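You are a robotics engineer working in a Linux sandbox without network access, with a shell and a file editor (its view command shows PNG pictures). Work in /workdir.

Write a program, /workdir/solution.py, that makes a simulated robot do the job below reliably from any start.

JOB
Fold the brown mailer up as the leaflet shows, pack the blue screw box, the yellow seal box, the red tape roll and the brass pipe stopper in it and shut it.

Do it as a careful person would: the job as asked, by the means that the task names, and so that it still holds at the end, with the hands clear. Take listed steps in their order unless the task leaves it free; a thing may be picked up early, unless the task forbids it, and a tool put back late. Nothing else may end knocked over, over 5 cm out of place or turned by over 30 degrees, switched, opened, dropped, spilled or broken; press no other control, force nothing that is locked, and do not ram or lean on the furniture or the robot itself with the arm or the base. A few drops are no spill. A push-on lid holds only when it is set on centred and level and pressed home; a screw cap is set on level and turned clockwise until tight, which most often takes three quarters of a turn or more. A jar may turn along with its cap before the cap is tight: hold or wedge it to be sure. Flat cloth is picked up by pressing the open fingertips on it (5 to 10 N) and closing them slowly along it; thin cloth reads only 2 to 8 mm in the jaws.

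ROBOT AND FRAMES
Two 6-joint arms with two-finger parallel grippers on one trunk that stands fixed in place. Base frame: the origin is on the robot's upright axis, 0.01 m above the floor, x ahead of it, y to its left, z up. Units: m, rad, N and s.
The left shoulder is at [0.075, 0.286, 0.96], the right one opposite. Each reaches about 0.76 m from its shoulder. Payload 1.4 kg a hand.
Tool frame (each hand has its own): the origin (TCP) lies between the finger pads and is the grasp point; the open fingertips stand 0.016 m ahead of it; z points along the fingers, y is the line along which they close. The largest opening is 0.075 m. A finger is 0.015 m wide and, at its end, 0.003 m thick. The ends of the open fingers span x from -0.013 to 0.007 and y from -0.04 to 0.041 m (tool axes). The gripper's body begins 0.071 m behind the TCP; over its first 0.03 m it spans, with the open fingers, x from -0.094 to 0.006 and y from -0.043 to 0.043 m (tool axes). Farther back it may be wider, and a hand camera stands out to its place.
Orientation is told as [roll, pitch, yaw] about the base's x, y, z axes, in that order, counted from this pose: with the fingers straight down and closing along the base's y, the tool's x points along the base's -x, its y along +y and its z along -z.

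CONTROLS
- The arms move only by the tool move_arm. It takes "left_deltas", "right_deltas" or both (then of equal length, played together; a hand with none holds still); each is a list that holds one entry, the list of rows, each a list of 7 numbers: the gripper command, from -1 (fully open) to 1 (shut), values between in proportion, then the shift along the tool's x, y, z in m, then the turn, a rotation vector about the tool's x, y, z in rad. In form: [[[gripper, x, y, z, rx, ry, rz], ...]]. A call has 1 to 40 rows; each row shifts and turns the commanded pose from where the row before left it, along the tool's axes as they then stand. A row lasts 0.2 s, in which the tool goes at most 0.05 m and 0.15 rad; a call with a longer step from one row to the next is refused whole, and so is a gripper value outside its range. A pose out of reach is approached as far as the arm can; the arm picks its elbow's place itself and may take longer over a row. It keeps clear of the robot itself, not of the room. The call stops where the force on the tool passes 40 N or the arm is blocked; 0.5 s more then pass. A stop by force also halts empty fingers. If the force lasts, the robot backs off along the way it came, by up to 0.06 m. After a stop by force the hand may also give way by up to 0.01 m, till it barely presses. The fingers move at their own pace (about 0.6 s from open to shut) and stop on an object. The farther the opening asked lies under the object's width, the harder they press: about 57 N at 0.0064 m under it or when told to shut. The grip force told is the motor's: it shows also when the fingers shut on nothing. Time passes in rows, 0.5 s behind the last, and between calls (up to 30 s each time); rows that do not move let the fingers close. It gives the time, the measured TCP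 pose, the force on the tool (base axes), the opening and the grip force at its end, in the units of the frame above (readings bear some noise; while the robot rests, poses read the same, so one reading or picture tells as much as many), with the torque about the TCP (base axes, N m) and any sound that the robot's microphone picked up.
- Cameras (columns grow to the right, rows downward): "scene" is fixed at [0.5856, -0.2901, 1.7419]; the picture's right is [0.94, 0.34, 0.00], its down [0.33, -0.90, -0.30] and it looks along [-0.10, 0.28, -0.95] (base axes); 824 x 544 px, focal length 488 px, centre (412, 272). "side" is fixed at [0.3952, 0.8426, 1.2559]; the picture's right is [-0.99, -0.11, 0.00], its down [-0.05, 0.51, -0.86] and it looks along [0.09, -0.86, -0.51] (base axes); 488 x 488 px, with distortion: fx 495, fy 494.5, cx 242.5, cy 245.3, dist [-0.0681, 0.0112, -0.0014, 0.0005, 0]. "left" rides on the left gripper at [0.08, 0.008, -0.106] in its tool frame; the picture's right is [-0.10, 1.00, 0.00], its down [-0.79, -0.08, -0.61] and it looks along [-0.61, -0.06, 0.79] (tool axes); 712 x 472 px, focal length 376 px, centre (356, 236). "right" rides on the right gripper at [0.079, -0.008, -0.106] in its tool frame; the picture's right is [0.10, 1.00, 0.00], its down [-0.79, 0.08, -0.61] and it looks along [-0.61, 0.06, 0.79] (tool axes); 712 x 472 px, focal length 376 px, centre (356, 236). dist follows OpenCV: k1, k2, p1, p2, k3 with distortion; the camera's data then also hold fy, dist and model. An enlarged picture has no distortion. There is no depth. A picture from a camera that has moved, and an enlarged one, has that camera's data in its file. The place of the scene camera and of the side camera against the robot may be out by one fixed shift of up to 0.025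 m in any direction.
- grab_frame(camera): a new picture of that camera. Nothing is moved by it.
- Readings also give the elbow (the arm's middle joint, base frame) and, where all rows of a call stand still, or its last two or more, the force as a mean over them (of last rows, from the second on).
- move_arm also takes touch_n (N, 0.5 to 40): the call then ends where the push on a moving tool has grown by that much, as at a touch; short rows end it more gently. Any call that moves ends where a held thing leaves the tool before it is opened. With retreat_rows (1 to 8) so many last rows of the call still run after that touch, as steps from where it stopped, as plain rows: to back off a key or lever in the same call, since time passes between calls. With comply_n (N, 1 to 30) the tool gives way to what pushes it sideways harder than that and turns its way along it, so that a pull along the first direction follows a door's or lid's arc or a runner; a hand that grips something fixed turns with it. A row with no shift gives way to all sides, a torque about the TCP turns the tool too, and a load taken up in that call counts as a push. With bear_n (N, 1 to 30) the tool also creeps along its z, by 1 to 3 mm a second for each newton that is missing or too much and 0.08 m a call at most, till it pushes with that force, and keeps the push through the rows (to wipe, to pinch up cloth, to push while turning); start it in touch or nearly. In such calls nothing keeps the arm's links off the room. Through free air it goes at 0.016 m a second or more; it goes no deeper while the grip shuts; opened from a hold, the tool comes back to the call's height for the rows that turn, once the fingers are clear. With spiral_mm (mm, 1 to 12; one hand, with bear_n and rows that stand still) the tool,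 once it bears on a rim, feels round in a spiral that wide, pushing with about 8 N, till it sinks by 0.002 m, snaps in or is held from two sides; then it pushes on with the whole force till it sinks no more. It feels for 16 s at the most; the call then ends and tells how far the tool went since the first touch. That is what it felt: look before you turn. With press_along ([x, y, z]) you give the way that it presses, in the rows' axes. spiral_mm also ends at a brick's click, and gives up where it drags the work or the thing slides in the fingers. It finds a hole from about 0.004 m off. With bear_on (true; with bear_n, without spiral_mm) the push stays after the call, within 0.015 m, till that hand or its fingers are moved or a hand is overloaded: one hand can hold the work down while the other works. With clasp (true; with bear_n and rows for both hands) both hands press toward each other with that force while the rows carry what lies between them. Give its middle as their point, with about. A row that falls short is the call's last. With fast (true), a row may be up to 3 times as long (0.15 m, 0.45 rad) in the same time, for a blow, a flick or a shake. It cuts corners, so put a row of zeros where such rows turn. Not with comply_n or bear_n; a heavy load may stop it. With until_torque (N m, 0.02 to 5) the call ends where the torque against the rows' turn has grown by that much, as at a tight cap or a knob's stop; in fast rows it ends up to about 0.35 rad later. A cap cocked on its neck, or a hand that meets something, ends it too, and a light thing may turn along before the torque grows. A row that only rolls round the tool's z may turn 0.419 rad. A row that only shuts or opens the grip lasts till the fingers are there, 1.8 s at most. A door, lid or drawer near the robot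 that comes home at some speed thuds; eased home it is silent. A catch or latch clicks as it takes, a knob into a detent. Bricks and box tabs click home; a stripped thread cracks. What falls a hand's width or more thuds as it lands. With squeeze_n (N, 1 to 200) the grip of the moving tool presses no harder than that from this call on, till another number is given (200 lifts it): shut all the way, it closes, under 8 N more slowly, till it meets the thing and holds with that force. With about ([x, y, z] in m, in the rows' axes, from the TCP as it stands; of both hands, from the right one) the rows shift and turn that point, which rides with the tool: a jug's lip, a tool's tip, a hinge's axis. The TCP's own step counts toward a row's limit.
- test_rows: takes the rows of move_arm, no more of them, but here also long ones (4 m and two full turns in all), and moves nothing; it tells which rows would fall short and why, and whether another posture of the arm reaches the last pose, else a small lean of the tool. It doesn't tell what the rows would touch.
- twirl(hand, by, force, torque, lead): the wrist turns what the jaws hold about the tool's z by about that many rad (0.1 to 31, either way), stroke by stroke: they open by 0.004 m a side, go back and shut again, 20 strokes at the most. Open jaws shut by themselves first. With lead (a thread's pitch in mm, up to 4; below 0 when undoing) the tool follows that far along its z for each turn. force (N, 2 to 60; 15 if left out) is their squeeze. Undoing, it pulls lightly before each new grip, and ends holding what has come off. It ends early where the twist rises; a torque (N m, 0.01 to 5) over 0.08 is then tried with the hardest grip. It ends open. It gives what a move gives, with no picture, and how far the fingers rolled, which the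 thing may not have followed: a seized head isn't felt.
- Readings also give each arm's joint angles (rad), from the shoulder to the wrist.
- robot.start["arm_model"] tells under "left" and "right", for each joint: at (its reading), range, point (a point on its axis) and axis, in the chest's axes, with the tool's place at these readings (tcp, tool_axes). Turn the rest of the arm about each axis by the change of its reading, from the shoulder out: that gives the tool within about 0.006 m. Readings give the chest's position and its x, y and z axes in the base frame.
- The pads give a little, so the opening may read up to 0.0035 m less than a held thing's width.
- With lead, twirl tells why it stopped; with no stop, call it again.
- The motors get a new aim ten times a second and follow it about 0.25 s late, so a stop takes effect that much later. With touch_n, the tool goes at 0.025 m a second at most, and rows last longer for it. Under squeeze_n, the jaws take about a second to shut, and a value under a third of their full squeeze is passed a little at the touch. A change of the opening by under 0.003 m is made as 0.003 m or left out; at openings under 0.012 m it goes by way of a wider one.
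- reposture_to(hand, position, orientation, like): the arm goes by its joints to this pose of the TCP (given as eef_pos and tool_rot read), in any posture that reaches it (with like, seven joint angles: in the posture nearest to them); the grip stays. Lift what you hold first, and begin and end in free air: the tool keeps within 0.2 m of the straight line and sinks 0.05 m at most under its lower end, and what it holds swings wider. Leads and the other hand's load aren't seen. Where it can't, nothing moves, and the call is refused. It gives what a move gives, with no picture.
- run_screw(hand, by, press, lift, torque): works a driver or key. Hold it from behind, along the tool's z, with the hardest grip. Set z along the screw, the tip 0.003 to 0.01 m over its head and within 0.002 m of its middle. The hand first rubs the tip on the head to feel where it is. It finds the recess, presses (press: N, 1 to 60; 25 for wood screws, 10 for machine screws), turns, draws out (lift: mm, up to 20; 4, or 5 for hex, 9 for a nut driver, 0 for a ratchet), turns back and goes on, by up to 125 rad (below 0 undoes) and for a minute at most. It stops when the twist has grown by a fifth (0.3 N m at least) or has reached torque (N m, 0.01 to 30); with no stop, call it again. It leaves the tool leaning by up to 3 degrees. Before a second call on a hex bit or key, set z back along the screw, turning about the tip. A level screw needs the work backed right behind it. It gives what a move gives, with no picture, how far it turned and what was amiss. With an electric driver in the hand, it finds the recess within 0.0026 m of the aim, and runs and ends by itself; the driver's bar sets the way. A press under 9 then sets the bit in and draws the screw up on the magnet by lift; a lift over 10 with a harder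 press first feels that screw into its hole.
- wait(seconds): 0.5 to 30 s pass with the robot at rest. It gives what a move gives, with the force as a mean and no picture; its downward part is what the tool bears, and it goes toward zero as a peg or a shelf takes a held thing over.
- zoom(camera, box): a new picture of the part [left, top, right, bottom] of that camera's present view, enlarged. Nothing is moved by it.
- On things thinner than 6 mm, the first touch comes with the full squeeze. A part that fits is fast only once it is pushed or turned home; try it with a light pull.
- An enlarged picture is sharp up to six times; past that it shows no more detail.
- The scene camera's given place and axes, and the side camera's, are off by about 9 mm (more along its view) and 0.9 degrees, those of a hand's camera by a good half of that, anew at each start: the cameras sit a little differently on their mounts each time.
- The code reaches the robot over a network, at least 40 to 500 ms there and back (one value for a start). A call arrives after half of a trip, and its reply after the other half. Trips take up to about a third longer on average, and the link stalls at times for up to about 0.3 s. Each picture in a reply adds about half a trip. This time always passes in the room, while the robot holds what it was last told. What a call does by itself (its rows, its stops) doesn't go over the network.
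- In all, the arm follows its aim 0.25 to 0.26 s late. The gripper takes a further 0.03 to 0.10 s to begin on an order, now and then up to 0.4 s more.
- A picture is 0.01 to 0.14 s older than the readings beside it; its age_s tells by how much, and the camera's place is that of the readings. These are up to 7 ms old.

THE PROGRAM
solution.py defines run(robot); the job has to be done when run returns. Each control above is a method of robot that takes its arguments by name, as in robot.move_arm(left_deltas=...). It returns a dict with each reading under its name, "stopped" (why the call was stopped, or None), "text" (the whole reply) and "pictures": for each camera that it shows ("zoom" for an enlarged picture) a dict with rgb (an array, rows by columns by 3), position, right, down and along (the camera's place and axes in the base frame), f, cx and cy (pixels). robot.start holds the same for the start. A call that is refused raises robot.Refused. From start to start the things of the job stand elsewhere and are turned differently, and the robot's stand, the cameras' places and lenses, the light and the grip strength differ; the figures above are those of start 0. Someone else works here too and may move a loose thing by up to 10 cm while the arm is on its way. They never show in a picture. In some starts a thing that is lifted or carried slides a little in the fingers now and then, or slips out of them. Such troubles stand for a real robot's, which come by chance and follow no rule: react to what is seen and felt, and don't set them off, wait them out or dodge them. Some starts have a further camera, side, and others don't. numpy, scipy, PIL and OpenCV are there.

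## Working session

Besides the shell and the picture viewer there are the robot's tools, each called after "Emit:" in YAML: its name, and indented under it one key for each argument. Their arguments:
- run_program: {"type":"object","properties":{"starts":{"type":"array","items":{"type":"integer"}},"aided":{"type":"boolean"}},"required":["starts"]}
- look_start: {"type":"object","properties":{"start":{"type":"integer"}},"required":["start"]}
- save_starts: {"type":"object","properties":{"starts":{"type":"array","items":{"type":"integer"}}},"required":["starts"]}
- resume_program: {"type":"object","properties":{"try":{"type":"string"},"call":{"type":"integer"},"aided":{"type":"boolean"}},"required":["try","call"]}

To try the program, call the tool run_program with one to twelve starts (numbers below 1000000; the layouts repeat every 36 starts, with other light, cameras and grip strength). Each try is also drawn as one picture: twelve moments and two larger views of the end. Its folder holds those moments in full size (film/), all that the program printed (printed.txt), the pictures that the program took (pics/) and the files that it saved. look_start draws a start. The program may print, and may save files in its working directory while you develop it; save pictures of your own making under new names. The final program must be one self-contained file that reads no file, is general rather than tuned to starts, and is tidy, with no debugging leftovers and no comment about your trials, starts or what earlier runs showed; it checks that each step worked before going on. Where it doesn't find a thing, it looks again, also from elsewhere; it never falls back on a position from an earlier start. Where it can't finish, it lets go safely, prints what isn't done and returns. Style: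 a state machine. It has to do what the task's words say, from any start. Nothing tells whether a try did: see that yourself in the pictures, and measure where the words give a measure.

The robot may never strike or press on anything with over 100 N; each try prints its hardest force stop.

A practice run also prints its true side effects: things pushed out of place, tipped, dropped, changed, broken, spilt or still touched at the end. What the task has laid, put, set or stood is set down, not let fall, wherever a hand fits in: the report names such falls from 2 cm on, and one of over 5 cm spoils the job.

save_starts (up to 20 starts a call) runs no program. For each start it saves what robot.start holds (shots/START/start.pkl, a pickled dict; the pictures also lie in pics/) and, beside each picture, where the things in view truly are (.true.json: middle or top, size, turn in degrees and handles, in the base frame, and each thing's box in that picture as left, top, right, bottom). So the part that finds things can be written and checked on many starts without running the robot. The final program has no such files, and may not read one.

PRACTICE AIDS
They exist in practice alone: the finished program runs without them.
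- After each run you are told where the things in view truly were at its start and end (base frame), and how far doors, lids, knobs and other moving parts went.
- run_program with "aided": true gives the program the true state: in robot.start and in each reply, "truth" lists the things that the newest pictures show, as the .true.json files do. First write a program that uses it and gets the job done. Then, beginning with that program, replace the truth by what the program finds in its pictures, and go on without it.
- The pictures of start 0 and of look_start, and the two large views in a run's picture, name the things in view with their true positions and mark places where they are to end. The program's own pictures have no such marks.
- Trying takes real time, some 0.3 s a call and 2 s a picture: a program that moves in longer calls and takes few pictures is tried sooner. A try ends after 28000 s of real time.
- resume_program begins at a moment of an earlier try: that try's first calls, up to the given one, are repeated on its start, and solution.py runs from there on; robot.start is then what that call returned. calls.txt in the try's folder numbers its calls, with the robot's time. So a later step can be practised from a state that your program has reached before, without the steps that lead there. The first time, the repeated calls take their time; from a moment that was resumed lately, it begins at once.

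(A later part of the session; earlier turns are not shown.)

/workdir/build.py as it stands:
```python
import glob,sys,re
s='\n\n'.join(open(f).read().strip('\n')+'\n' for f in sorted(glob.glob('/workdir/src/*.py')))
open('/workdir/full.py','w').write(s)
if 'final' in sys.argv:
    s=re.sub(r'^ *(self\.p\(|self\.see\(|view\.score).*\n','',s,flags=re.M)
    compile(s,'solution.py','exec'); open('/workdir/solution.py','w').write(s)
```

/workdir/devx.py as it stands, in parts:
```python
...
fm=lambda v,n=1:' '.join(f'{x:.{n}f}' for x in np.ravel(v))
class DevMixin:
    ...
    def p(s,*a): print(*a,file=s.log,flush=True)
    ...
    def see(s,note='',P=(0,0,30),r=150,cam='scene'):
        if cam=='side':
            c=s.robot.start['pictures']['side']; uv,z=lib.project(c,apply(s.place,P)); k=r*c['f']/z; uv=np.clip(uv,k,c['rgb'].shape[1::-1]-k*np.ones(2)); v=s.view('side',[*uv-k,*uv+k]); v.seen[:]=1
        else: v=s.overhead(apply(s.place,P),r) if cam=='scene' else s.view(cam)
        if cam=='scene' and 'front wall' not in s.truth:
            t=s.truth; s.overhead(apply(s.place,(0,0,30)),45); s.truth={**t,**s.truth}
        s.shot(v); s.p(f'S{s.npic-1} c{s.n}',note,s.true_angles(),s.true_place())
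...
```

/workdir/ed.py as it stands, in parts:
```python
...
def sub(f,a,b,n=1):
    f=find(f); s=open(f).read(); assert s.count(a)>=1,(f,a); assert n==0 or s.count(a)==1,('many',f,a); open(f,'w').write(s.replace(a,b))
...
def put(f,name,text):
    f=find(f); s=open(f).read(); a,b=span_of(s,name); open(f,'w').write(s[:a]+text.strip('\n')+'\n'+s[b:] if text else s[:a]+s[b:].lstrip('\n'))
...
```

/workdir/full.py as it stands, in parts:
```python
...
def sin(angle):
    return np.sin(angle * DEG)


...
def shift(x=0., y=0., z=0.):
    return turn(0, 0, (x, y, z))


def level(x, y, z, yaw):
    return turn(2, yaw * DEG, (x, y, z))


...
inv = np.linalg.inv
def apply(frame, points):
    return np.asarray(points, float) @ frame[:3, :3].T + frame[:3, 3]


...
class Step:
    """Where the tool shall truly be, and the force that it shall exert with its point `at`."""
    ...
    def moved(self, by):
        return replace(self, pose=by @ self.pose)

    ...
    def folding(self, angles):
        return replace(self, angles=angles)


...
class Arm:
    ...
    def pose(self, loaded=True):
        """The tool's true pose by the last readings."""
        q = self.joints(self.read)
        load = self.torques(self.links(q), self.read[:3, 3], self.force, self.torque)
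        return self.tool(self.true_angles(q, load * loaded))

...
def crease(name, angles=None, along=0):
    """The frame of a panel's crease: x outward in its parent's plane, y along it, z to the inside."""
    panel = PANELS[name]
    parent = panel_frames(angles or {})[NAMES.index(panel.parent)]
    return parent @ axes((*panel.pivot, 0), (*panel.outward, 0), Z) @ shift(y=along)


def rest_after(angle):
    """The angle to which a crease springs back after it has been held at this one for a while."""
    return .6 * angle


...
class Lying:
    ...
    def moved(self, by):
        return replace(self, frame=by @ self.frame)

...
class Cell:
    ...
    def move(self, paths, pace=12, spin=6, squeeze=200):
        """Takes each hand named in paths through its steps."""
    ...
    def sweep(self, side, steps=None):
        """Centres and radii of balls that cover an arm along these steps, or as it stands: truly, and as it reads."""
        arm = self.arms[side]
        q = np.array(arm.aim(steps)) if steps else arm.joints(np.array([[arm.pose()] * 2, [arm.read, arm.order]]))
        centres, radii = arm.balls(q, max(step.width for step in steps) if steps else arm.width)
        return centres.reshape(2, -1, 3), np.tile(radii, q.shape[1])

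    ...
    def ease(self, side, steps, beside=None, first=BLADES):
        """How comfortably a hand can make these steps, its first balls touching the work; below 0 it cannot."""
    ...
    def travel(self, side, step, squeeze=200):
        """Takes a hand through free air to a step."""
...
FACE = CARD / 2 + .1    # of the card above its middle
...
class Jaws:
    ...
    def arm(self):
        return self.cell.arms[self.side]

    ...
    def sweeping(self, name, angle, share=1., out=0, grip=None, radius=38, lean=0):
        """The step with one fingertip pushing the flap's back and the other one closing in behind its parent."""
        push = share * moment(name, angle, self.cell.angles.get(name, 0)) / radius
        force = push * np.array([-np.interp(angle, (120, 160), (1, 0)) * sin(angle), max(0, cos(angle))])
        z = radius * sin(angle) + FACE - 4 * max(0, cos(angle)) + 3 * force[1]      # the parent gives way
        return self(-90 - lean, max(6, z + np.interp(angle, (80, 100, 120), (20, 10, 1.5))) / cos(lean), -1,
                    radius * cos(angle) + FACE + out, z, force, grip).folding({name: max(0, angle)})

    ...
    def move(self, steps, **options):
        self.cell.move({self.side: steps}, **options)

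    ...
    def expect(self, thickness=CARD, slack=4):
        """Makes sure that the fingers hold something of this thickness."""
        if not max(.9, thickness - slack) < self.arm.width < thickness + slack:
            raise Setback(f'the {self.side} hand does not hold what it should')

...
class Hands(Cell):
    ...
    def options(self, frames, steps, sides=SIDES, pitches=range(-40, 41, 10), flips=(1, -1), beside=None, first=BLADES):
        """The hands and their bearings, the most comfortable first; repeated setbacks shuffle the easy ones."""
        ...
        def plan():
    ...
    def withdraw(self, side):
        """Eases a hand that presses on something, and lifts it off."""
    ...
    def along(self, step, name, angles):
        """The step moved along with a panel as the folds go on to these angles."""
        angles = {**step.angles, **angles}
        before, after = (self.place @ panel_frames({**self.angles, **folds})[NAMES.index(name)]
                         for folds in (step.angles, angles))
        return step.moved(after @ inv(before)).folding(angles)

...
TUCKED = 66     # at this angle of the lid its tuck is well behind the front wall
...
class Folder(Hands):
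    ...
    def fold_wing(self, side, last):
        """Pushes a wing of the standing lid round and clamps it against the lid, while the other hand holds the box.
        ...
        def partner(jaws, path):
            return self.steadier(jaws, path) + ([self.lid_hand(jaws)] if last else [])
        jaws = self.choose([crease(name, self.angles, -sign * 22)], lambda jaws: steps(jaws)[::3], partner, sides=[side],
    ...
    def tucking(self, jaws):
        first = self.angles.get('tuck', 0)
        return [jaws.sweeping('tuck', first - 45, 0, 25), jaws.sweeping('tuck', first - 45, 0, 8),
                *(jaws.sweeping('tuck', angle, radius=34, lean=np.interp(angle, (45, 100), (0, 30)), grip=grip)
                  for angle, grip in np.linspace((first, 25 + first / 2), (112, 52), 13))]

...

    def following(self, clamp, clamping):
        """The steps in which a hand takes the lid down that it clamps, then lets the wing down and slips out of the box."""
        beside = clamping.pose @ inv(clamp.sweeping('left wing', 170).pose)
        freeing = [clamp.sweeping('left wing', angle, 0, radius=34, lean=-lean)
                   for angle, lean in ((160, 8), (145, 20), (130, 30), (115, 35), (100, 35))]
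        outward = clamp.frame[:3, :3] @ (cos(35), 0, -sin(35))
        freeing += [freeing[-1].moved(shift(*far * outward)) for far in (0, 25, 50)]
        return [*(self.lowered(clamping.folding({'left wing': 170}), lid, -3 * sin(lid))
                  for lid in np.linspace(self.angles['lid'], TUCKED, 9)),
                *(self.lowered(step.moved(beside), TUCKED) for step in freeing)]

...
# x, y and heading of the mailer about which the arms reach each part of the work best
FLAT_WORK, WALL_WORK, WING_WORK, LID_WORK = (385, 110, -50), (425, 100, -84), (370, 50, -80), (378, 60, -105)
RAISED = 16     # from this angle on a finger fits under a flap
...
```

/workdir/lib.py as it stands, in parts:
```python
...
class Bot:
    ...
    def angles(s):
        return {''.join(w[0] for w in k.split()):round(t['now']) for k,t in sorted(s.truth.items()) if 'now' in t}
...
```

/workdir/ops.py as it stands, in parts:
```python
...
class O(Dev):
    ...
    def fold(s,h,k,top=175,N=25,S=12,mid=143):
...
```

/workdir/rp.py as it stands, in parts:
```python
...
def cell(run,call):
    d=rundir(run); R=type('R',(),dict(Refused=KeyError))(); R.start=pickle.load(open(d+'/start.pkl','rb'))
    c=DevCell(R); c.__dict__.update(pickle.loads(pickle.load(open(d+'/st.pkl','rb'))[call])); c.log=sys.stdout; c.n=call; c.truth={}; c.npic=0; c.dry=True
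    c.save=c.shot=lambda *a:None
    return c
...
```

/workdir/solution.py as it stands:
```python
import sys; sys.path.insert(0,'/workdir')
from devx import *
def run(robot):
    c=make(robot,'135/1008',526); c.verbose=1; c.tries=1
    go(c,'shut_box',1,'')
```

```bash
cd /workdir && sed -n '/def steadying/,/def fold_wing/p' src/70_folding.py; cat src/30_mailer.py; python3 ed.py ease sweep move travel
```

```text
    def steadying(self, jaws):
        if self.covered():
            step = jaws(0, 40, 0, 0, FACE, (0, -12))
            return [*(step.back(far, 40) for far in (60, 10, 0, -3, -3)), step]
        return [jaws.on_flap(90, *part) for part in ((95, 0, 50), (40, 0, 44), *[(40, 0, 0)] * 3, (40, 10, 0))]

    def steadier(self, worker, steps):
        """The best bearing of a hand to hold the box while the other one makes its steps.

        It takes the front wall or, if that is covered, presses on a side wall.
        """
        side, frames, pitches = worker.side, grips('front wall'), range(-30, 31, 10)
        if self.covered():
            frames, pitches = [level(-SIGN[side] * 87, 0, span('back wall'), -SIGN[side] * 90)], (25, 32, 39)
        return self.options(frames, self.steadying, [other(side)], pitches, beside=self.sweep(side, steps))[:1]

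    def steady(self, jaws):
        path = self.steadying(jaws)
        self.take(jaws, path, max(CARD, path[-1].width))
        if not self.covered():
            self.place = self.place @ shift(y=-jaws.tip()[0])

    def crease_tuck(self):
        """Pinches the tuck of the standing lid and bends it over, while the other hand holds the box."""
        def steps(jaws):
            parts = [(first, 85, 0, 50), (first, 32, 0, 44), *[(first, 32, 0, 0)] * 3,
                     *((angle, 32, moment('tuck', angle, first) / span('lid'), 0) for angle in np.linspace(first, top, 9)),
                     (60, 32, 1, 0), (rest, 32, 0, 0), *[(rest, 32, 0, 40)] * 2, (rest, 85, 0, 44)]
            return [jaws.on_flap(*part).folding({'tuck': part[0]}) for part in parts]
        first, top, rest = self.angles.get('tuck', 0), 76, 43
        jaws = self.choose([crease('tuck', self.angles, along) for along in (-45, 0, 45)], steps, self.steadier,
                           pitches=(-62, -54, -46, -38, 38, 46, 54, 62))
        self.steady(*jaws.partners)
        self.take(jaws, steps(jaws)[:5])
        jaws.move(steps(jaws)[5:14])
        self.dwell()
        self.see('tuck', (0, 20, 120), 130)
        jaws.expect()
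        jaws.move(steps(jaws)[14:])
        self.angles['tuck'] = rest
        self.park(jaws.side)
        self.release(other(jaws.side), 40)

    def fold_wing(self, side, last):
# ---------------------------------------------------------------- the mailer
# Its frame lies in the middle of the base: x toward the right wall, y toward the lid, z up.

CARD = 2.8
SIGN = {'left': -1, 'right': 1}


@dataclass
class Panel:
    parent: str
    pivot: tuple        # a point on the crease
    outward: tuple      # from the crease across the panel, as the blank lies flat
    outline: list       # counterclockwise


def mirrored(outline):
    return [(-x, y) for x, y in reversed(outline)]


def cut_panels():
    def whole(half):
        return half + mirrored(half)
    panels = {
        'base': Panel('', (0, 0), (0, 1), whole([(93.2, -56.5), (93.2, 56.5)])),
        'front wall': Panel('base', (0, -56.5), (0, -1),
                            whole([(4, -110.8), (8, -113.5), (11, -120.7), (90, -120.7), (90, -56.5)])),
        'back wall': Panel('base', (0, 56.5), (0, 1), whole([(90, 56.5), (90, 121.5)])),
        'lid': Panel('back wall', (0, 121.5), (0, 1), whole([(82, 121.5), (82, 231.3)])),
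        'tuck': Panel('lid', (0, 231.3), (0, 1),
                      whole([(77.3, 231.3), (77.3, 269), (75.7, 277), (71.4, 283.4), (65, 287.8), (57, 289.3)]))}
    ear = [(90, 59.5), (138, 59.5), (142, 63.5), (142, 102.7), (117.8, 116.8), (90, 118.7)]
    right = {
        'front ear': ('front wall', (90, -80), [(x, -y) for x, y in reversed(ear)]),
        'back ear': ('back wall', (90, 80), ear),
        'outer wall': ('base', (93.2, 0),
                       [(93.2, -56.5), (97, -57.7), (158.2, -57.7), (158.2, 57.7), (97, 57.7), (93.2, 56.5)]),
        'wall top': ('{} outer wall', (158.2, 0), [(158.2, -53.7), (165.2, -53.5), (165.2, 53.5), (158.2, 53.7)]),
        'inner wall': ('{} wall top', (165.2, 0), [(165.2, -53.5), (227, -50.7), (227, 50.7), (165.2, 53.5)]),
        'wing': ('lid', (82, 187), [(82, 123.7), (91, 125), (100, 128.5), (109.5, 135), (119, 144),
                                    (128.5, 156), (137.7, 170.5), (137.7, 204.5), (82, 224)])}
    for (side, k), (name, (parent, (x, y), outline)) in product(SIGN.items(), right.items()):
        panels[f'{side} {name}'] = Panel(parent.format(side), (k * x, y), (k, 0),
                                         outline if k > 0 else mirrored(outline))
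    return panels


PANELS = cut_panels()
NAMES = list(PANELS)
SLOTS = [[(x, y), (x, y + 23.6), (x + 4.7, y + 23.6), (x + 4.7, y)] for x in (-88.7, 84) for y in (-41.3, 17.7)]


def draw_plan():
    """The number of the panel at each half millimetre of the flat blank, or -1."""
    plan = np.full((1200, 1200), -1, np.int16)
    for number, outline in [*enumerate(panel.outline for panel in PANELS.values()), *product([-1], SLOTS)]:
        cv2.fillPoly(plan, [np.round(np.array(outline) * 2 + 600).astype(np.int32)], number)
    return plan


PLAN = draw_plan()


def panel_at(points):
    column, row = np.moveaxis(np.clip(np.round(points[..., :2] * 2 + 600), 0, 1199).astype(int), -1, 0)
    return PLAN[row, column]


def sample_edges():
    """Points along the rims of all panels: panel number, place, outward direction, cut or crease."""
    rows = []
    for number, outline in [*enumerate(panel.outline for panel in PANELS.values()), *product([0], SLOTS)]:
        corners = np.c_[outline, np.zeros(len(outline))]
        for a, b in zip(corners, np.roll(corners, -1, 0)):
            along = unit(b - a)
            if norm(b - a) > 8:
                rows += [(number, *a + along * s, *cross(along, Z)) for s in np.arange(2, norm(b - a) - 1.5, 3)]
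    rows = np.array(rows)
    rows = rows[(abs(rows[:, 1]) < 226) | (abs(abs(rows[:, 2]) - 29.5) > 13)]       # leave the tabs out
    return rows[:, 0].astype(int), rows[:, 1:4], rows[:, 4:], panel_at(rows[:, 1:4] + rows[:, 4:]) < 0


EDGE_PANEL, EDGE_POINT, EDGE_OUT, EDGE_CUT = sample_edges()


def panel_frames(angles):
    """What takes each panel from its place in the flat blank to where these fold angles put it."""
    frames = {'': np.eye(4)}
    for name, panel in PANELS.items():
        x, y = panel.outward
        fold = turn(abs(x), (y - x) * angles.get(name, 0) * DEG, (*panel.pivot, 0))
        frames[name] = frames[panel.parent] @ fold @ shift(-panel.pivot[0], -panel.pivot[1])
    return np.array([frames[name] for name in NAMES])


def first_hit(frames, eye, points):
    """Where the rays from the eye through the points first meet card: 1 is at the point."""
    nearest = np.full(len(points), np.inf)
    for number, back in enumerate(inv(frames)):
        start, way = apply(back, eye), (points - eye) @ back[:3, :3].T
        part = -start[2] / np.where(abs(way[:, 2]) < 1e-9, 1e-9, way[:, 2])
        hit = (part > 0) & (panel_at(start + part[:, None] * way) == number)
        nearest = np.minimum(nearest, np.where(hit, part, np.inf))
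    return nearest


BOUNDS = np.array([[[[*pick(panel.outline, 0), k * CARD / 2]] for panel in PANELS.values()]
                   for pick, k in ((np.min, -1), (np.max, 1))])


def card_distance(frames, points):
    local = (points.reshape(-1, 3) - frames[:, None, :3, 3]) @ frames[:, :3, :3]
    return box_distance(local, *BOUNDS).min(0).reshape(points.shape[:-1])


def family(name):
    """The numbers of a panel and of all that hang on it."""
    return [NAMES.index(name), *(number for child in NAMES if PANELS[child].parent == name for number in family(child))]


def span(name):
    """How far a panel reaches from its crease."""
    panel = PANELS[name]
    return dot(np.subtract(panel.outline, panel.pivot), panel.outward).max()


def crease(name, angles=None, along=0):
    """The frame of a panel's crease: x outward in its parent's plane, y along it, z to the inside."""
    panel = PANELS[name]
    parent = panel_frames(angles or {})[NAMES.index(panel.parent)]
    return parent @ axes((*panel.pivot, 0), (*panel.outward, 0), Z) @ shift(y=along)


def rest_after(angle):
    """The angle to which a crease springs back after it has been held at this one for a while."""
    return .6 * angle


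def moment(name, angle, rest=0):
    """The N mm that it takes to bend a crease on from its rest to this angle."""
    length = np.ptp(dot(np.array(PANELS[name].outline), PANELS[name].outward[::-1]))
    return 2.8 * length * (angle - max(rest, rest_after(angle - 15))) * DEG
# 50
    def ease(self, side, steps, beside=None, first=BLADES):
        """How comfortably a hand can make these steps, its first balls touching the work; below 0 it cannot."""
        arm, width = self.arms[side], max(step.width for step in steps)
        leeway = arm.leeway(arm.undrifted(np.array([step.pose for step in steps])) - arm.offset).min()
        if leeway < -.05:
            return leeway - 1
        true, ordered = arm.aim(steps)
        ease = min(leeway, arm.leeway(ordered).min(), self.room(side, (true, ordered), width, beside) / 150)
        return ease if ease < 0 else min(ease, *(self.clearance(side, *part, first) / 20 for part in zip(true, steps)))

# 50
    def sweep(self, side, steps=None):
        """Centres and radii of balls that cover an arm along these steps, or as it stands: truly, and as it reads."""
        arm = self.arms[side]
        q = np.array(arm.aim(steps)) if steps else arm.joints(np.array([[arm.pose()] * 2, [arm.read, arm.order]]))
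        centres, radii = arm.balls(q, max(step.width for step in steps) if steps else arm.width)
        return centres.reshape(2, -1, 3), np.tile(radii, q.shape[1])

# 50
    def move(self, paths, pace=12, spin=6, squeeze=200):
        """Takes each hand named in paths through its steps."""
        orders = {}
        for side, steps in paths.items():
            arm = self.arms[side]
            true, q = arm.aim(steps)
            if arm.leeway(q).min() < -.12 or self.room(side, (true, q), steps[0].width, None) < -10:
                raise Setback(f'the {side} arm cannot make this move')
            poses = arm.tool(np.clip(q, arm.low + .005, arm.high - .005))
            orders[side] = [(pose, step.width) for pose, step in zip(poses, steps)]
        self.send(orders, pace, spin, squeeze)

# 60
    def move(self, steps, **options):
        self.cell.move({self.side: steps}, **options)

# 50
    def travel(self, side, step, squeeze=200):
        """Takes a hand through free air to a step."""
        arm = self.arms[side]
        for margin in (15 + 10 * self.tries, 15, 5)[not self.tries:]:
            if (path := self.find_way(side, step, margin)) is not None:
                self.send({side: [(pose, step.width) for pose in arm.tool(path)]}, 48, 8.4, squeeze)
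                if norm(to_vector(inv(arm.order) @ arm.read) / np.repeat([8, 3], 3)) > 1 + arm.load:
                    arm.order = arm.read
                return
        raise Setback(f'the {side} arm finds no free way')
```

```bash
cd /workdir && sed -n '/def lowering/,$p' src_v16/70_folding.py; sed -n '/def shut_box/,/def let_go/p' src_v16/90_job.py
```

```text
    def lowering(self, jaws, held):
        def at(step, lid, push):
            return replace(self.along(step.folding({'tuck': 105}), 'lid', {'lid': lid}), force=-push * Z)
        deep = apply(inv(jaws.frame) @ held.pose, jaws.arm.tip + Y * jaws.flip * held.width / 2)[0] - 3
        return [*(at(held, lid, 3) for lid in np.linspace(0, 66, 9)),
                *(at(jaws(tilt, width, 1, deep, -FACE), lid, push) for tilt, width, lid, push in (
                    (-132, held.width + 6, 66, 4), (-145, 58, 66, 4), (-160, 72, 69, 4), (-168, 72, 76, 6),
                    (-175, 72, 83, 7), (-178, 72, 87, 9)))]

    def lid_hands(self, side, clamping):
        """The bearings of the hand that shuts the lid while the one on this side clamps it."""
        return self.options([crease('tuck', self.angles, SIGN[side] * 25)],
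                            lambda jaws: self.tucking(jaws)[::2] + self.lowering(jaws, self.tucking(jaws)[-1])[::2],
                            [other(side)], [-SIGN[side] * pitch for pitch in (28, 36, 44)], beside=self.sweep(side, [clamping]))

    def shut_lid(self, clamp):
        """While one hand clamps the lid, the other folds the tuck down on a wing; then it leads the lid down by that fold."""
        jaws = clamp.partners[1]
        self.p('tuck', jaws.flip, jaws.pitch, fm(jaws.ease,2))
        path = self.tucking(jaws)
        self.travel(jaws.side, path[0])
        jaws.move(path[1:], pace=8)
        jaws.move([replace(path[-1], width=0)], squeeze=16)
        self.see('V', (0, 20, 120), 130)
        jaws.expect(42, 14)
        held = Step(jaws.arm.pose(), jaws.arm.width - 2)
        jaws.move([replace(held, force=-5 * Z)])
        self.free_wing(clamp)
        path = self.lowering(jaws, held)
        jaws.move(path[:7], pace=15, spin=8)
        lag = path[6].pose[:3, 3] - jaws.arm.pose()[:3, 3]
        self.see(f'lower {lag}', (0, 0, 90), 130)
        jaws.move([step.moved(shift(*lag)) for step in path[7:]], pace=15, spin=8)
        self.see('lower', (0, 0, 90), 130)
        self.angles.update({'lid': 88, 'tuck': 90})
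        self.withdraw(jaws.side)

    def press_lid(self):
        """Presses the lid down; tells whether it has come level with the walls."""
        jaws = self.choose([shift(0, -30, span('back wall'))], self.pressing, pitches=range(-30, 31, 15))
        self.travel(jaws.side, self.pressing(jaws)[0])
        jaws.move([jaws(0, 60, 0, 0, -1, (0, -push)) for push in (0, 14)], pace=6)
        self.dwell(10)
        home = jaws.tip()[2] < 3
        self.see(f'home {jaws.tip()} {jaws.force()}')
        self.withdraw(jaws.side)
        return home
    def shut_box(self):
        self.station = LID_WORK
        self.review({'lid': range(0, 60, 4), 'left wing': range(0, 112, 4)})
        clamp = self.fold_wing('left', True)
        self.release('right', 40)
        self.shut_lid(clamp)
        return self.seat_lid

    def seat_lid(self):
        self.locate()
        home = self.press_lid()
        self.park(*SIDES)
        view, shares = self.overhead(apply(self.place, (0, 0, 60)), 200), []
        for self.angles['lid'], self.angles['tuck'] in (*AJAR, (90, 90)):
            shares.append(self.match(view).share)
        if not home or shares[-1] < max(shares) - .05:
            raise Setback('the lid does not stay shut')

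    def let_go(self):
```

```bash
cd /workdir && cp -r src src_v16g && grep -n "LID_WORK\b" src_v16/90_job.py | head -2; grep -n "TUCKED" src/*.py; cat ed.py; cat rp.py; cat plan36.py; cat rs; cat fr
```

```text
4:FLAT_WORK, WALL_WORK, WING_WORK, LID_WORK = (385, 110, -50), (425, 100, -84), (370, 50, -80), (360, 50, -98)
155:        self.station = LID_WORK
src/70_folding.py:5:TUCKED = 66     # at this angle of the lid its tuck is well behind the front wall
src/70_folding.py:376:        return [*(self.lowered(held, lid, 6) for lid in np.linspace(self.angles['lid'], TUCKED, 9)),
src/70_folding.py:378:                    (-132, held.width + 6, TUCKED, 4), (-145, 58, TUCKED, 4), (-160, 72, 69, 4), (-168, 72, 76, 6),
src/70_folding.py:389:                  for lid in np.linspace(self.angles['lid'], TUCKED, 9)),
src/70_folding.py:390:                *(self.lowered(step.moved(beside), TUCKED) for step in freeing)]
src/90_job.py:162:            if self.recognise(view, folds if lid < TUCKED else None):
src/90_job.py:168:        if not self.tries or self.find_lid() < TUCKED:
import re
def sub(f,a,b,n=1):
    f=find(f); s=open(f).read(); assert s.count(a)>=1,(f,a); assert n==0 or s.count(a)==1,('many',f,a); open(f,'w').write(s.replace(a,b))
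def find(f):
    import glob; return glob.glob(f'/workdir/src/{f}*')[0] if f[0].isdigit() else '/workdir/'+f
def span_of(s,name):
    m=re.search(r'^( *)(@\w+\n *)?(def|class) '+name+r'\b.*\n',s,re.M); assert m,name
    e=re.search(r'^ {0,%d}\S'%len(m[1]),s[m.end():],re.M); end=m.end()+e.start() if e else len(s)
    return m.start(),len(s[:end].rstrip('\n'))+1
def put(f,name,text):
    f=find(f); s=open(f).read(); a,b=span_of(s,name); open(f,'w').write(s[:a]+text.strip('\n')+'\n'+s[b:] if text else s[:a]+s[b:].lstrip('\n'))
def get(f,name):
    s=open(find(f)).read(); a,b=span_of(s,name); return s[a:b]
if __name__=='__main__':
    import sys,glob
    for n in sys.argv[1:]:
        for f in sorted(glob.glob('/workdir/src/*.py')):
            try: t=get(f[9:],n)
            except AssertionError: continue
            print('#',f[13:15]); print(t)
"""c,v=rp(run,call): the cell just before a picture call of a run, and that view; c.tr = truth"""
import sys; sys.path.insert(0,'/workdir')
from devx import *
import glob
from model import sheet
def pics(run):
    d=rundir(run); calls=[int(l.split()[0]) for l in open(d+'/calls.txt') if l.split()[-1] in('zoom','grab_frame')]
    fs=sorted(glob.glob(d+'/pics/*.png'),key=lambda f:int(os.path.basename(f).split('_')[0]))
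    return dict(zip(calls[::-1],fs[::-1]))
def cell(run,call):
    d=rundir(run); R=type('R',(),dict(Refused=KeyError))(); R.start=pickle.load(open(d+'/start.pkl','rb'))
    c=DevCell(R); c.__dict__.update(pickle.loads(pickle.load(open(d+'/st.pkl','rb'))[call])); c.log=sys.stdout; c.n=call; c.truth={}; c.npic=0; c.dry=True
    c.save=c.shot=lambda *a:None
    return c
def rp(run,call):
    c=cell(run,call-1); f=pics(run)[call]; kind=f.split('_')[-1][:-4]
    p=json.load(open(f[:-4]+'.json')); p['rgb']=cv2.imread(f)[...,::-1].copy()
    c.robot.zoom=c.robot.grab_frame=lambda **k:dict(pictures={kind:p},text='')
    return c,(c.view('scene',[0]*4) if kind=='zoom' else c.view(kind))
"""offline feasibility of the whole job: plan36.py "starts" [first state] [last state] [v]"""
import sys; sys.path.insert(0,'/workdir')
from dry import *
import t_room,io,traceback
from multiprocessing import Pool
ROOMS=pickle.load(open('/workdir/rooms.pkl','rb'))
def one(n):
    t=time.time(); c=t_room.cell(n,DevCell); c.setup(); f=Fake(); f.start=c.robot.start; c.robot=f; c.dry=True
    T=t_room.truth(n); tray,c.leaflet,pts=ROOMS[n]; c.things={TRAY:tray}; c.lean=unit(pts.mean(0)-c.place[:3,3])/2; c.table=fence(np.r_[apply(c.place,EDGE_POINT),tray.outline(),pts])
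    for k in GOODS: c.things[k]=Lying(level(*np.array(T[k]['centre'][:2])*1000,c.height+2.6,T[k]['yaw']),np.array(KINDS[k].size,float),KINDS[k].rounding)
    r=np.random.default_rng(n+int(os.environ.get('SEED',0)))
    for a in c.arms.values(): a.offset=(r.normal(0,1,6).clip(-2.4,2.4)*[.2,.2,.2,2.5,1.2,2.2]+[0,-.8,.2,0,.5,0])*DEG; a.drift=(a.tool(HOME)-a.tool(HOME+a.sag(HOME)))[:3,3]
    first=sys.argv[2] if len(sys.argv)>2 else 'centre_blank'; last=sys.argv[3] if len(sys.argv)>3 else ''
    if first!='centre_blank':
        try: c.__dict__.update(pickle.load(open(f'/tmp/dry/{n}_{first}.pkl','rb')))
        except FileNotFoundError: return f'{n}: no state'
    f.attach(c); c.log=io.StringIO(); c.survey=lambda k:None; state=getattr(c,first); res='ok'
    try:
        while state:
            pickle.dump({k:v for k,v in c.__dict__.items() if k not in('robot','log','survey')},open(f'/tmp/dry/{n}_{state.__name__}.pkl','wb'))
            if state.__name__==last: break
            c.p('==',state.__name__); state=state()
    except Setback as e: res=f'FAIL {state.__name__}/{[x.name for x in traceback.extract_tb(e.__traceback__)][2:]}: {e}'
    L=c.log.getvalue(); open(f'/tmp/dry/{n}.log','w').write(L)
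    if 'v' in sys.argv: print(L)
    out=[]
    for l in L.split('\n'):
        w=l.split()
        if l.startswith('=='): st=''.join(x[0] for x in w[1].split('_'))
        if l.startswith('bring') and w[1:4]!=w[5:8]: out.append(st+':'+','.join(w[5:8]))
        if l.startswith('tray'): out.append('T'+','.join(w[4:7])[:-3])
    return f'{n}: {res} {time.time()-t:.0f}s '+' '.join(out)
if __name__=='__main__':
    with Pool(2) as p:
        for r in p.imap(one,eval(sys.argv[1])): print(r,flush=True)
#!/bin/sh
# rs RUN CALL STATE [maxfails] [last] [extra code]
cat > /workdir/solution.py <<F
import sys; sys.path.insert(0,'/workdir')
from devx import *
def run(robot):
    c=make(robot,'$1',$2); ${6:-pass}
    go(c,'$3',${4:-1},'$5')
F
cd /workdir; python3 build.py
#!/bin/sh
cat > /workdir/solution.py <<F
import sys; sys.path.insert(0,'/workdir')
from devx import *
def run(robot):
    c=make(robot); ${2:-pass}
    go(c,'find_blank',${1:-3})
F
cd /workdir; python3 build.py
```

```bash
cd /workdir && python3 - <<'E'
from ed import *
put('70','following','')
put('70','lowered','')
put('70','free_wing','''
    def freeing(self, jaws):
        name = f'{jaws.side} wing'
        return [*(jaws.sweeping(name, angle) for angle in (160, 140, 120, 95)),
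                jaws.sweeping(name, 80, 0), jaws.sweeping(name, 80, 0, 45)]

    def free_wing(self, jaws):
        self.angles[f'{jaws.side} wing'] = rest_after(self.angles[f'{jaws.side} wing'])
        jaws.move(self.freeing(jaws), pace=8)
''')
put('70','lowering','''
    def lowering(self, jaws, held):
        def at(step, lid, push):
            return replace(self.along(step.folding({'tuck': 105}), 'lid', {'lid': lid}), force=-push * Z)
        deep = apply(inv(jaws.frame) @ held.pose, jaws.arm.tip + Y * jaws.flip * held.width / 2)[0] - 3
        return [*(at(held, lid, 3) for lid in np.linspace(self.angles['lid'], TUCKED, 9)),
                *(at(jaws(tilt, width, 1, deep, -FACE), lid, push) for tilt, width, lid, push in (
                    (-132, held.width + 6, TUCKED, 4), (-145, 58, TUCKED, 4), (-160, 72, 69, 4), (-168, 72, 76, 6),
                    (-175, 72, 83, 7), (-178, 72, 87, 9)))]
''')
put('70','lid_hand','''
    def lid_hand(self, clamping):
        """The best bearing of the right hand to shut the lid that the left one clamps."""
        return self.options([crease('tuck', self.angles, -25)],
                            lambda jaws: self.tucking(jaws)[::2] + self.lowering(jaws, self.tucking(jaws)[-1])[::2],
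                            ['right'], (28, 36, 44), beside=self.sweep('left', [clamping]))[0]
''')
sub('70','self.lid_hand(jaws)]','self.lid_hand(path[-1])]')
put('70','shut_lid','''
    def shut_lid(self, clamp):
        """While one hand clamps the lid, the other folds the tuck down on a wing; then it leads the lid down by that fold."""
        jaws = clamp.partners[1]
        self.p('tuck', jaws.flip, jaws.pitch, fm(jaws.ease,2))
        path = self.tucking(jaws)
        self.travel(jaws.side, path[0])
        against = -.7 * sin(self.angles['lid']) * np.array([1, 1, 0])       # or the box would slide
        self.move({jaws.side: path[1:], clamp.side: [Step(clamp.arm.pose(), 0, against * step.force) for step in path[1:]]},
                  pace=8, squeeze=25)
        jaws.move([replace(path[-1], width=0)], squeeze=16)
        self.see('V', (0, 20, 120), 130)
        jaws.expect(42, 14)
        held = Step(jaws.arm.pose(), jaws.arm.width - 2)
        jaws.move([replace(held, force=-5 * Z)])
        self.free_wing(clamp)
        self.see('free', (0, 20, 120), 130)
        path = self.lowering(jaws, held)
        jaws.move(path[:7], pace=15, spin=8)
        lag = path[6].pose[:3, 3] - jaws.arm.pose()[:3, 3]
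        self.see(f'lower {lag}', (0, 0, 90), 130)
        jaws.move([step.moved(shift(*lag)) for step in path[7:]], pace=15, spin=8)
        self.see('lower', (0, 0, 90), 130)
        self.angles.update({'lid': 88, 'tuck': 90})
        self.withdraw(jaws.side)
''')
E
python3 build.py; cat > /tmp/b.py <<'E'
import sys; sys.path.insert(0,'/workdir')
from rp import *
c=cell('135/1008',493); c.tries=0; c.things={}; c.leaflet=None
class Stop(Exception): pass
def table(x,y,yaw):
    out=[]
    for lid in (0,46):
        c.place=level(x,y,c.height,yaw); c.angles.update({'lid':lid,'left wing':103 if lid else 0,'tuck':55 if lid else 43})
        def wr(plan):
            j=plan(); e=c.ease('left',c.freeing(j)[::2]) ; out.append(f'{100*j.ease:.0f}({100*e:.0f})'); raise Stop
        c.within_reach=wr
        try: c.fold_wing('left',True)
        except Stop: pass
    return f'{yaw}: '+'/'.join(out)
for x in (340,365,390,415):
  for y in (-30,10,50,90,130): print(x,y,*[table(x,y,yaw) for yaw in (-80,-86,-92,-98,-104,-110)],sep=' ; ',flush=True)
E
time python3 /tmp/b.py
```

```text
340 ; -30 ; -80: -119(-119)/0(0) ; -86: -105(-105)/9(9) ; -92: 8(8)/13(18) ; -98: 12(22)/12(27) ; -104: 11(35)/11(37) ; -110: 8(48)/8(48)
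340 ; 10 ; -80: -105(-105)/8(8) ; -86: 8(9)/16(18) ; -92: 13(22)/13(26) ; -98: 12(35)/12(37) ; -104: 11(48)/11(48) ; -110: 8(51)/8(60)
340 ; 50 ; -80: 1(11)/11(11) ; -86: 17(24)/16(21) ; -92: 13(37)/13(26) ; -98: 12(50)/12(38) ; -104: 11(59)/11(50) ; -110: 8(48)/8(55)
340 ; 90 ; -80: -113(28)/12(12) ; -86: 17(41)/15(23) ; -92: 13(53)/13(29) ; -98: 11(61)/12(41) ; -104: 11(49)/11(53) ; -110: 8(41)/8(50)
340 ; 130 ; -80: -113(47)/17(17) ; -86: -113(58)/15(23) ; -92: 13(61)/13(34) ; -98: 11(50)/12(47) ; -104: 10(44)/11(49) ; -110: 3(34)/8(47)
365 ; -30 ; -80: -116(-116)/3(3) ; -86: -2(-2)/11(12) ; -92: 11(11)/19(19) ; -98: 24(24)/24(29) ; -104: 25(38)/24(39) ; -110: 16(42)/24(50)
365 ; 10 ; -80: -3(-3)/10(10) ; -86: 10(11)/19(20) ; -92: 24(24)/24(28) ; -98: 25(37)/24(39) ; -104: 25(50)/24(50) ; -110: 13(44)/24(61)
365 ; 50 ; -80: -6(12)/20(20) ; -86: 10(25)/24(26) ; -92: 27(38)/24(37) ; -98: 25(51)/24(48) ; -104: 19(52)/24(60) ; -110: 7(41)/24(55)
365 ; 90 ; -80: -114(28)/22(22) ; -86: -113(41)/24(27) ; -92: 21(53)/24(39) ; -98: 26(56)/24(51) ; -104: 17(46)/24(54) ; -110: -2(34)/24(50)
365 ; 130 ; -80: -113(45)/20(20) ; -86: -113(57)/24(32) ; -92: 3(58)/24(44) ; -98: 22(48)/24(52) ; -104: 7(38)/24(49) ; -110: -114(26)/24(48)
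390 ; -30 ; -80: -113(-113)/5(5) ; -86: 0(0)/14(14) ; -92: 12(13)/21(22) ; -98: 27(27)/24(31) ; -104: 20(40)/24(41) ; -110: -113(32)/24(52)
390 ; 10 ; -80: -1(-1)/12(12) ; -86: -5(13)/20(20) ; -92: 20(26)/24(30) ; -98: 30(39)/24(40) ; -104: 20(45)/24(52) ; -110: -116(34)/24(61)
390 ; 50 ; -80: -1(13)/20(20) ; -86: -115(26)/24(30) ; -92: 12(40)/24(40) ; -98: 29(52)/24(52) ; -104: 14(45)/24(60) ; -110: -121(32)/24(55)
390 ; 90 ; -80: -116(28)/24(27) ; -86: -113(41)/24(37) ; -92: -113(53)/24(49) ; -98: 22(48)/24(59) ; -104: 4(39)/24(54) ; -110: -126(25)/24(51)
390 ; 130 ; -80: -113(44)/24(30) ; -86: -113(56)/24(42) ; -92: -113(53)/24(54) ; -98: 10(43)/24(53) ; -104: -108(31)/24(50) ; -110: -130(18)/24(48)
415 ; -30 ; -80: -110(-110)/7(7) ; -86: 2(3)/15(15) ; -92: -4(16)/23(23) ; -98: 22(29)/24(33) ; -104: 2(34)/24(43) ; -110: -113(19)/24(54)
415 ; 10 ; -80: -1(-1)/14(14) ; -86: -1(14)/22(22) ; -92: -115(28)/24(32) ; -98: 21(41)/24(42) ; -104: 0(36)/24(53) ; -110: -116(23)/24(60)
415 ; 50 ; -80: -126(14)/21(21) ; -86: -112(27)/24(31) ; -92: -113(40)/24(41) ; -98: 14(46)/24(53) ; -104: -117(36)/24(60) ; -110: -120(21)/24(55)
415 ; 90 ; -80: -118(28)/24(31) ; -86: -113(41)/24(42) ; -92: -113(53)/24(53) ; -98: -4(39)/24(59) ; -104: -122(31)/24(55) ; -110: -125(14)/24(51)
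415 ; 130 ; -80: -113(43)/24(40) ; -86: -113(55)/24(52) ; -92: -113(48)/24(58) ; -98: -1(37)/24(54) ; -104: -126(22)/24(51) ; -110: -129(6)/24(48)
real	1m10.885s
user	1m5.323s
sys	0m5.642s
```

```bash
cd /workdir && python3 - <<'E'
from ed import *
sub('90','(378, 60, -105)','(365, 50, -98)')
E
./rs 135/1008 526 shut_box 1 "" "c.verbose=1; c.tries=1"
```

```text
(no output)
```

Emit:
resume_program:
  try: "135_start1008"
  call: 526
  aided: true

```text
start 1008: the program ran to its end; ended at 1750 s after 34 calls; force stops 0; side effects: none; picture: runs/140_start1008/film.png
truly, at the start (base frame, m): brown mailer middle [0.387, 0.088, 0.747], turned -18.0 degrees; blue screw box middle [0.653, -0.206, 0.758], turned -65.0 degrees; brown mailer inside top [0.388, 0.092, 0.749], turned -18.0 degrees; yellow seal box middle [0.685, -0.127, 0.758], turned -65.0 degrees; red tape roll middle [0.57, -0.169, 0.758], turned -69.0 degrees; brass pipe stopper middle [0.589, -0.241, 0.76], turned -69.0 degrees; brown mailer left outer wall middle [0.267, 0.126, 0.747], turned to -0.0 degrees (shut 90.0, open 0.0); brown mailer left front ear middle [0.251, 0.039, 0.747], turned to -0.0 degrees (shut 90.0, open 0.0); brown mailer left wall top middle [0.232, 0.137, 0.747], turned to 0.0 degrees (shut 90.0, open 0.0); brown mailer front wall middle [0.36, 0.004, 0.747], turned to 0.0 degrees (shut 90.0, open 0.0); brown mailer left back ear middle [0.304, 0.206, 0.747], turned to 0.0 degrees (shut 90.0, open 0.0); brown mailer back wall middle [0.414, 0.173, 0.747], turned to -0.0 degrees (shut 90.0, open 0.0); brown mailer left inner wall middle [0.199, 0.148, 0.747], turned to 0.0 degrees (shut 90.0, open 0.0); brown mailer right outer wall middle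 [0.507, 0.05, 0.747], turned to -0.0 degrees (shut 90.0, open 0.0); brown mailer left lid wing middle [0.339, 0.288, 0.747], turned to 0.0 degrees (shut 90.0, open 0.0); brown mailer right front ear middle [0.47, -0.03, 0.747], turned to -0.0 degrees (shut 90.0, open 0.0)
truly, at the end (base frame, m): brown mailer middle [0.385, 0.06, 0.747], turned -93.0 degrees; blue screw box middle [0.635, -0.202, 0.758], turned -62.0 degrees; yellow seal box middle [0.411, 0.008, 0.757], turned -1.0 degrees; red tape roll middle [0.566, -0.163, 0.758], turned -70.0 degrees; brass pipe stopper middle [0.589, -0.236, 0.76], turned -75.0 degrees; brown mailer left wall top middle [0.389, 0.15, 0.812], turned to 88.8 degrees (shut 90.0, open 0.0); brown mailer left lid wing middle [0.385, 0.137, 0.824], turned to 103.2 degrees (shut 90.0, open 0.0); brown mailer tuck flap middle [0.321, 0.063, 0.869], turned to 44.1 degrees (shut 90.0, open 0.0); brown mailer left outer wall middle [0.389, 0.153, 0.78], turned to 89.6 degrees (shut 90.0, open 0.0); brown mailer front wall middle [0.329, 0.062, 0.779], turned to 90.8 degrees (shut 90.0, open 0.0); brown mailer lid middle [0.395, 0.059, 0.843], turned to 54.7 degrees (shut 90.0, open 0.0)
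truly, parts that move: brown mailer left outer wall turns from 90 (shut) to 0 (open) degrees: -0 at the start, -0 to 89.6 on the way, 89.6 at the end; brown mailer left front ear turns from 90 (shut) to 0 (open) degrees: -0 at the start, -0 to -0 on the way, -0 at the end; brown mailer left wall top turns from 90 (shut) to 0 (open) degrees: 0 at the start, 0 to 89 on the way, 88.8 at the end; brown mailer front wall turns from 90 (shut) to 0 (open) degrees: 0 at the start, 0 to 91.2 on the way, 90.8 at the end; brown mailer left back ear turns from 90 (shut) to 0 (open) degrees: 0 at the start, 0 to 0 on the way, 0 at the end; brown mailer back wall turns from 90 (shut) to 0 (open) degrees: -0 at the start, -0 to 91.2 on the way, 91.2 at the end; brown mailer left inner wall turns from 90 (shut) to 0 (open) degrees: 0 at the start, 0 to 90.5 on the way, 90.5 at the end; brown mailer right outer wall turns from 90 (shut) to 0 (open) degrees: -0 at the start, -0 to 90.1 on the way, 89.6 at the end
Setback in shut_box: the lid does not stay shut
```

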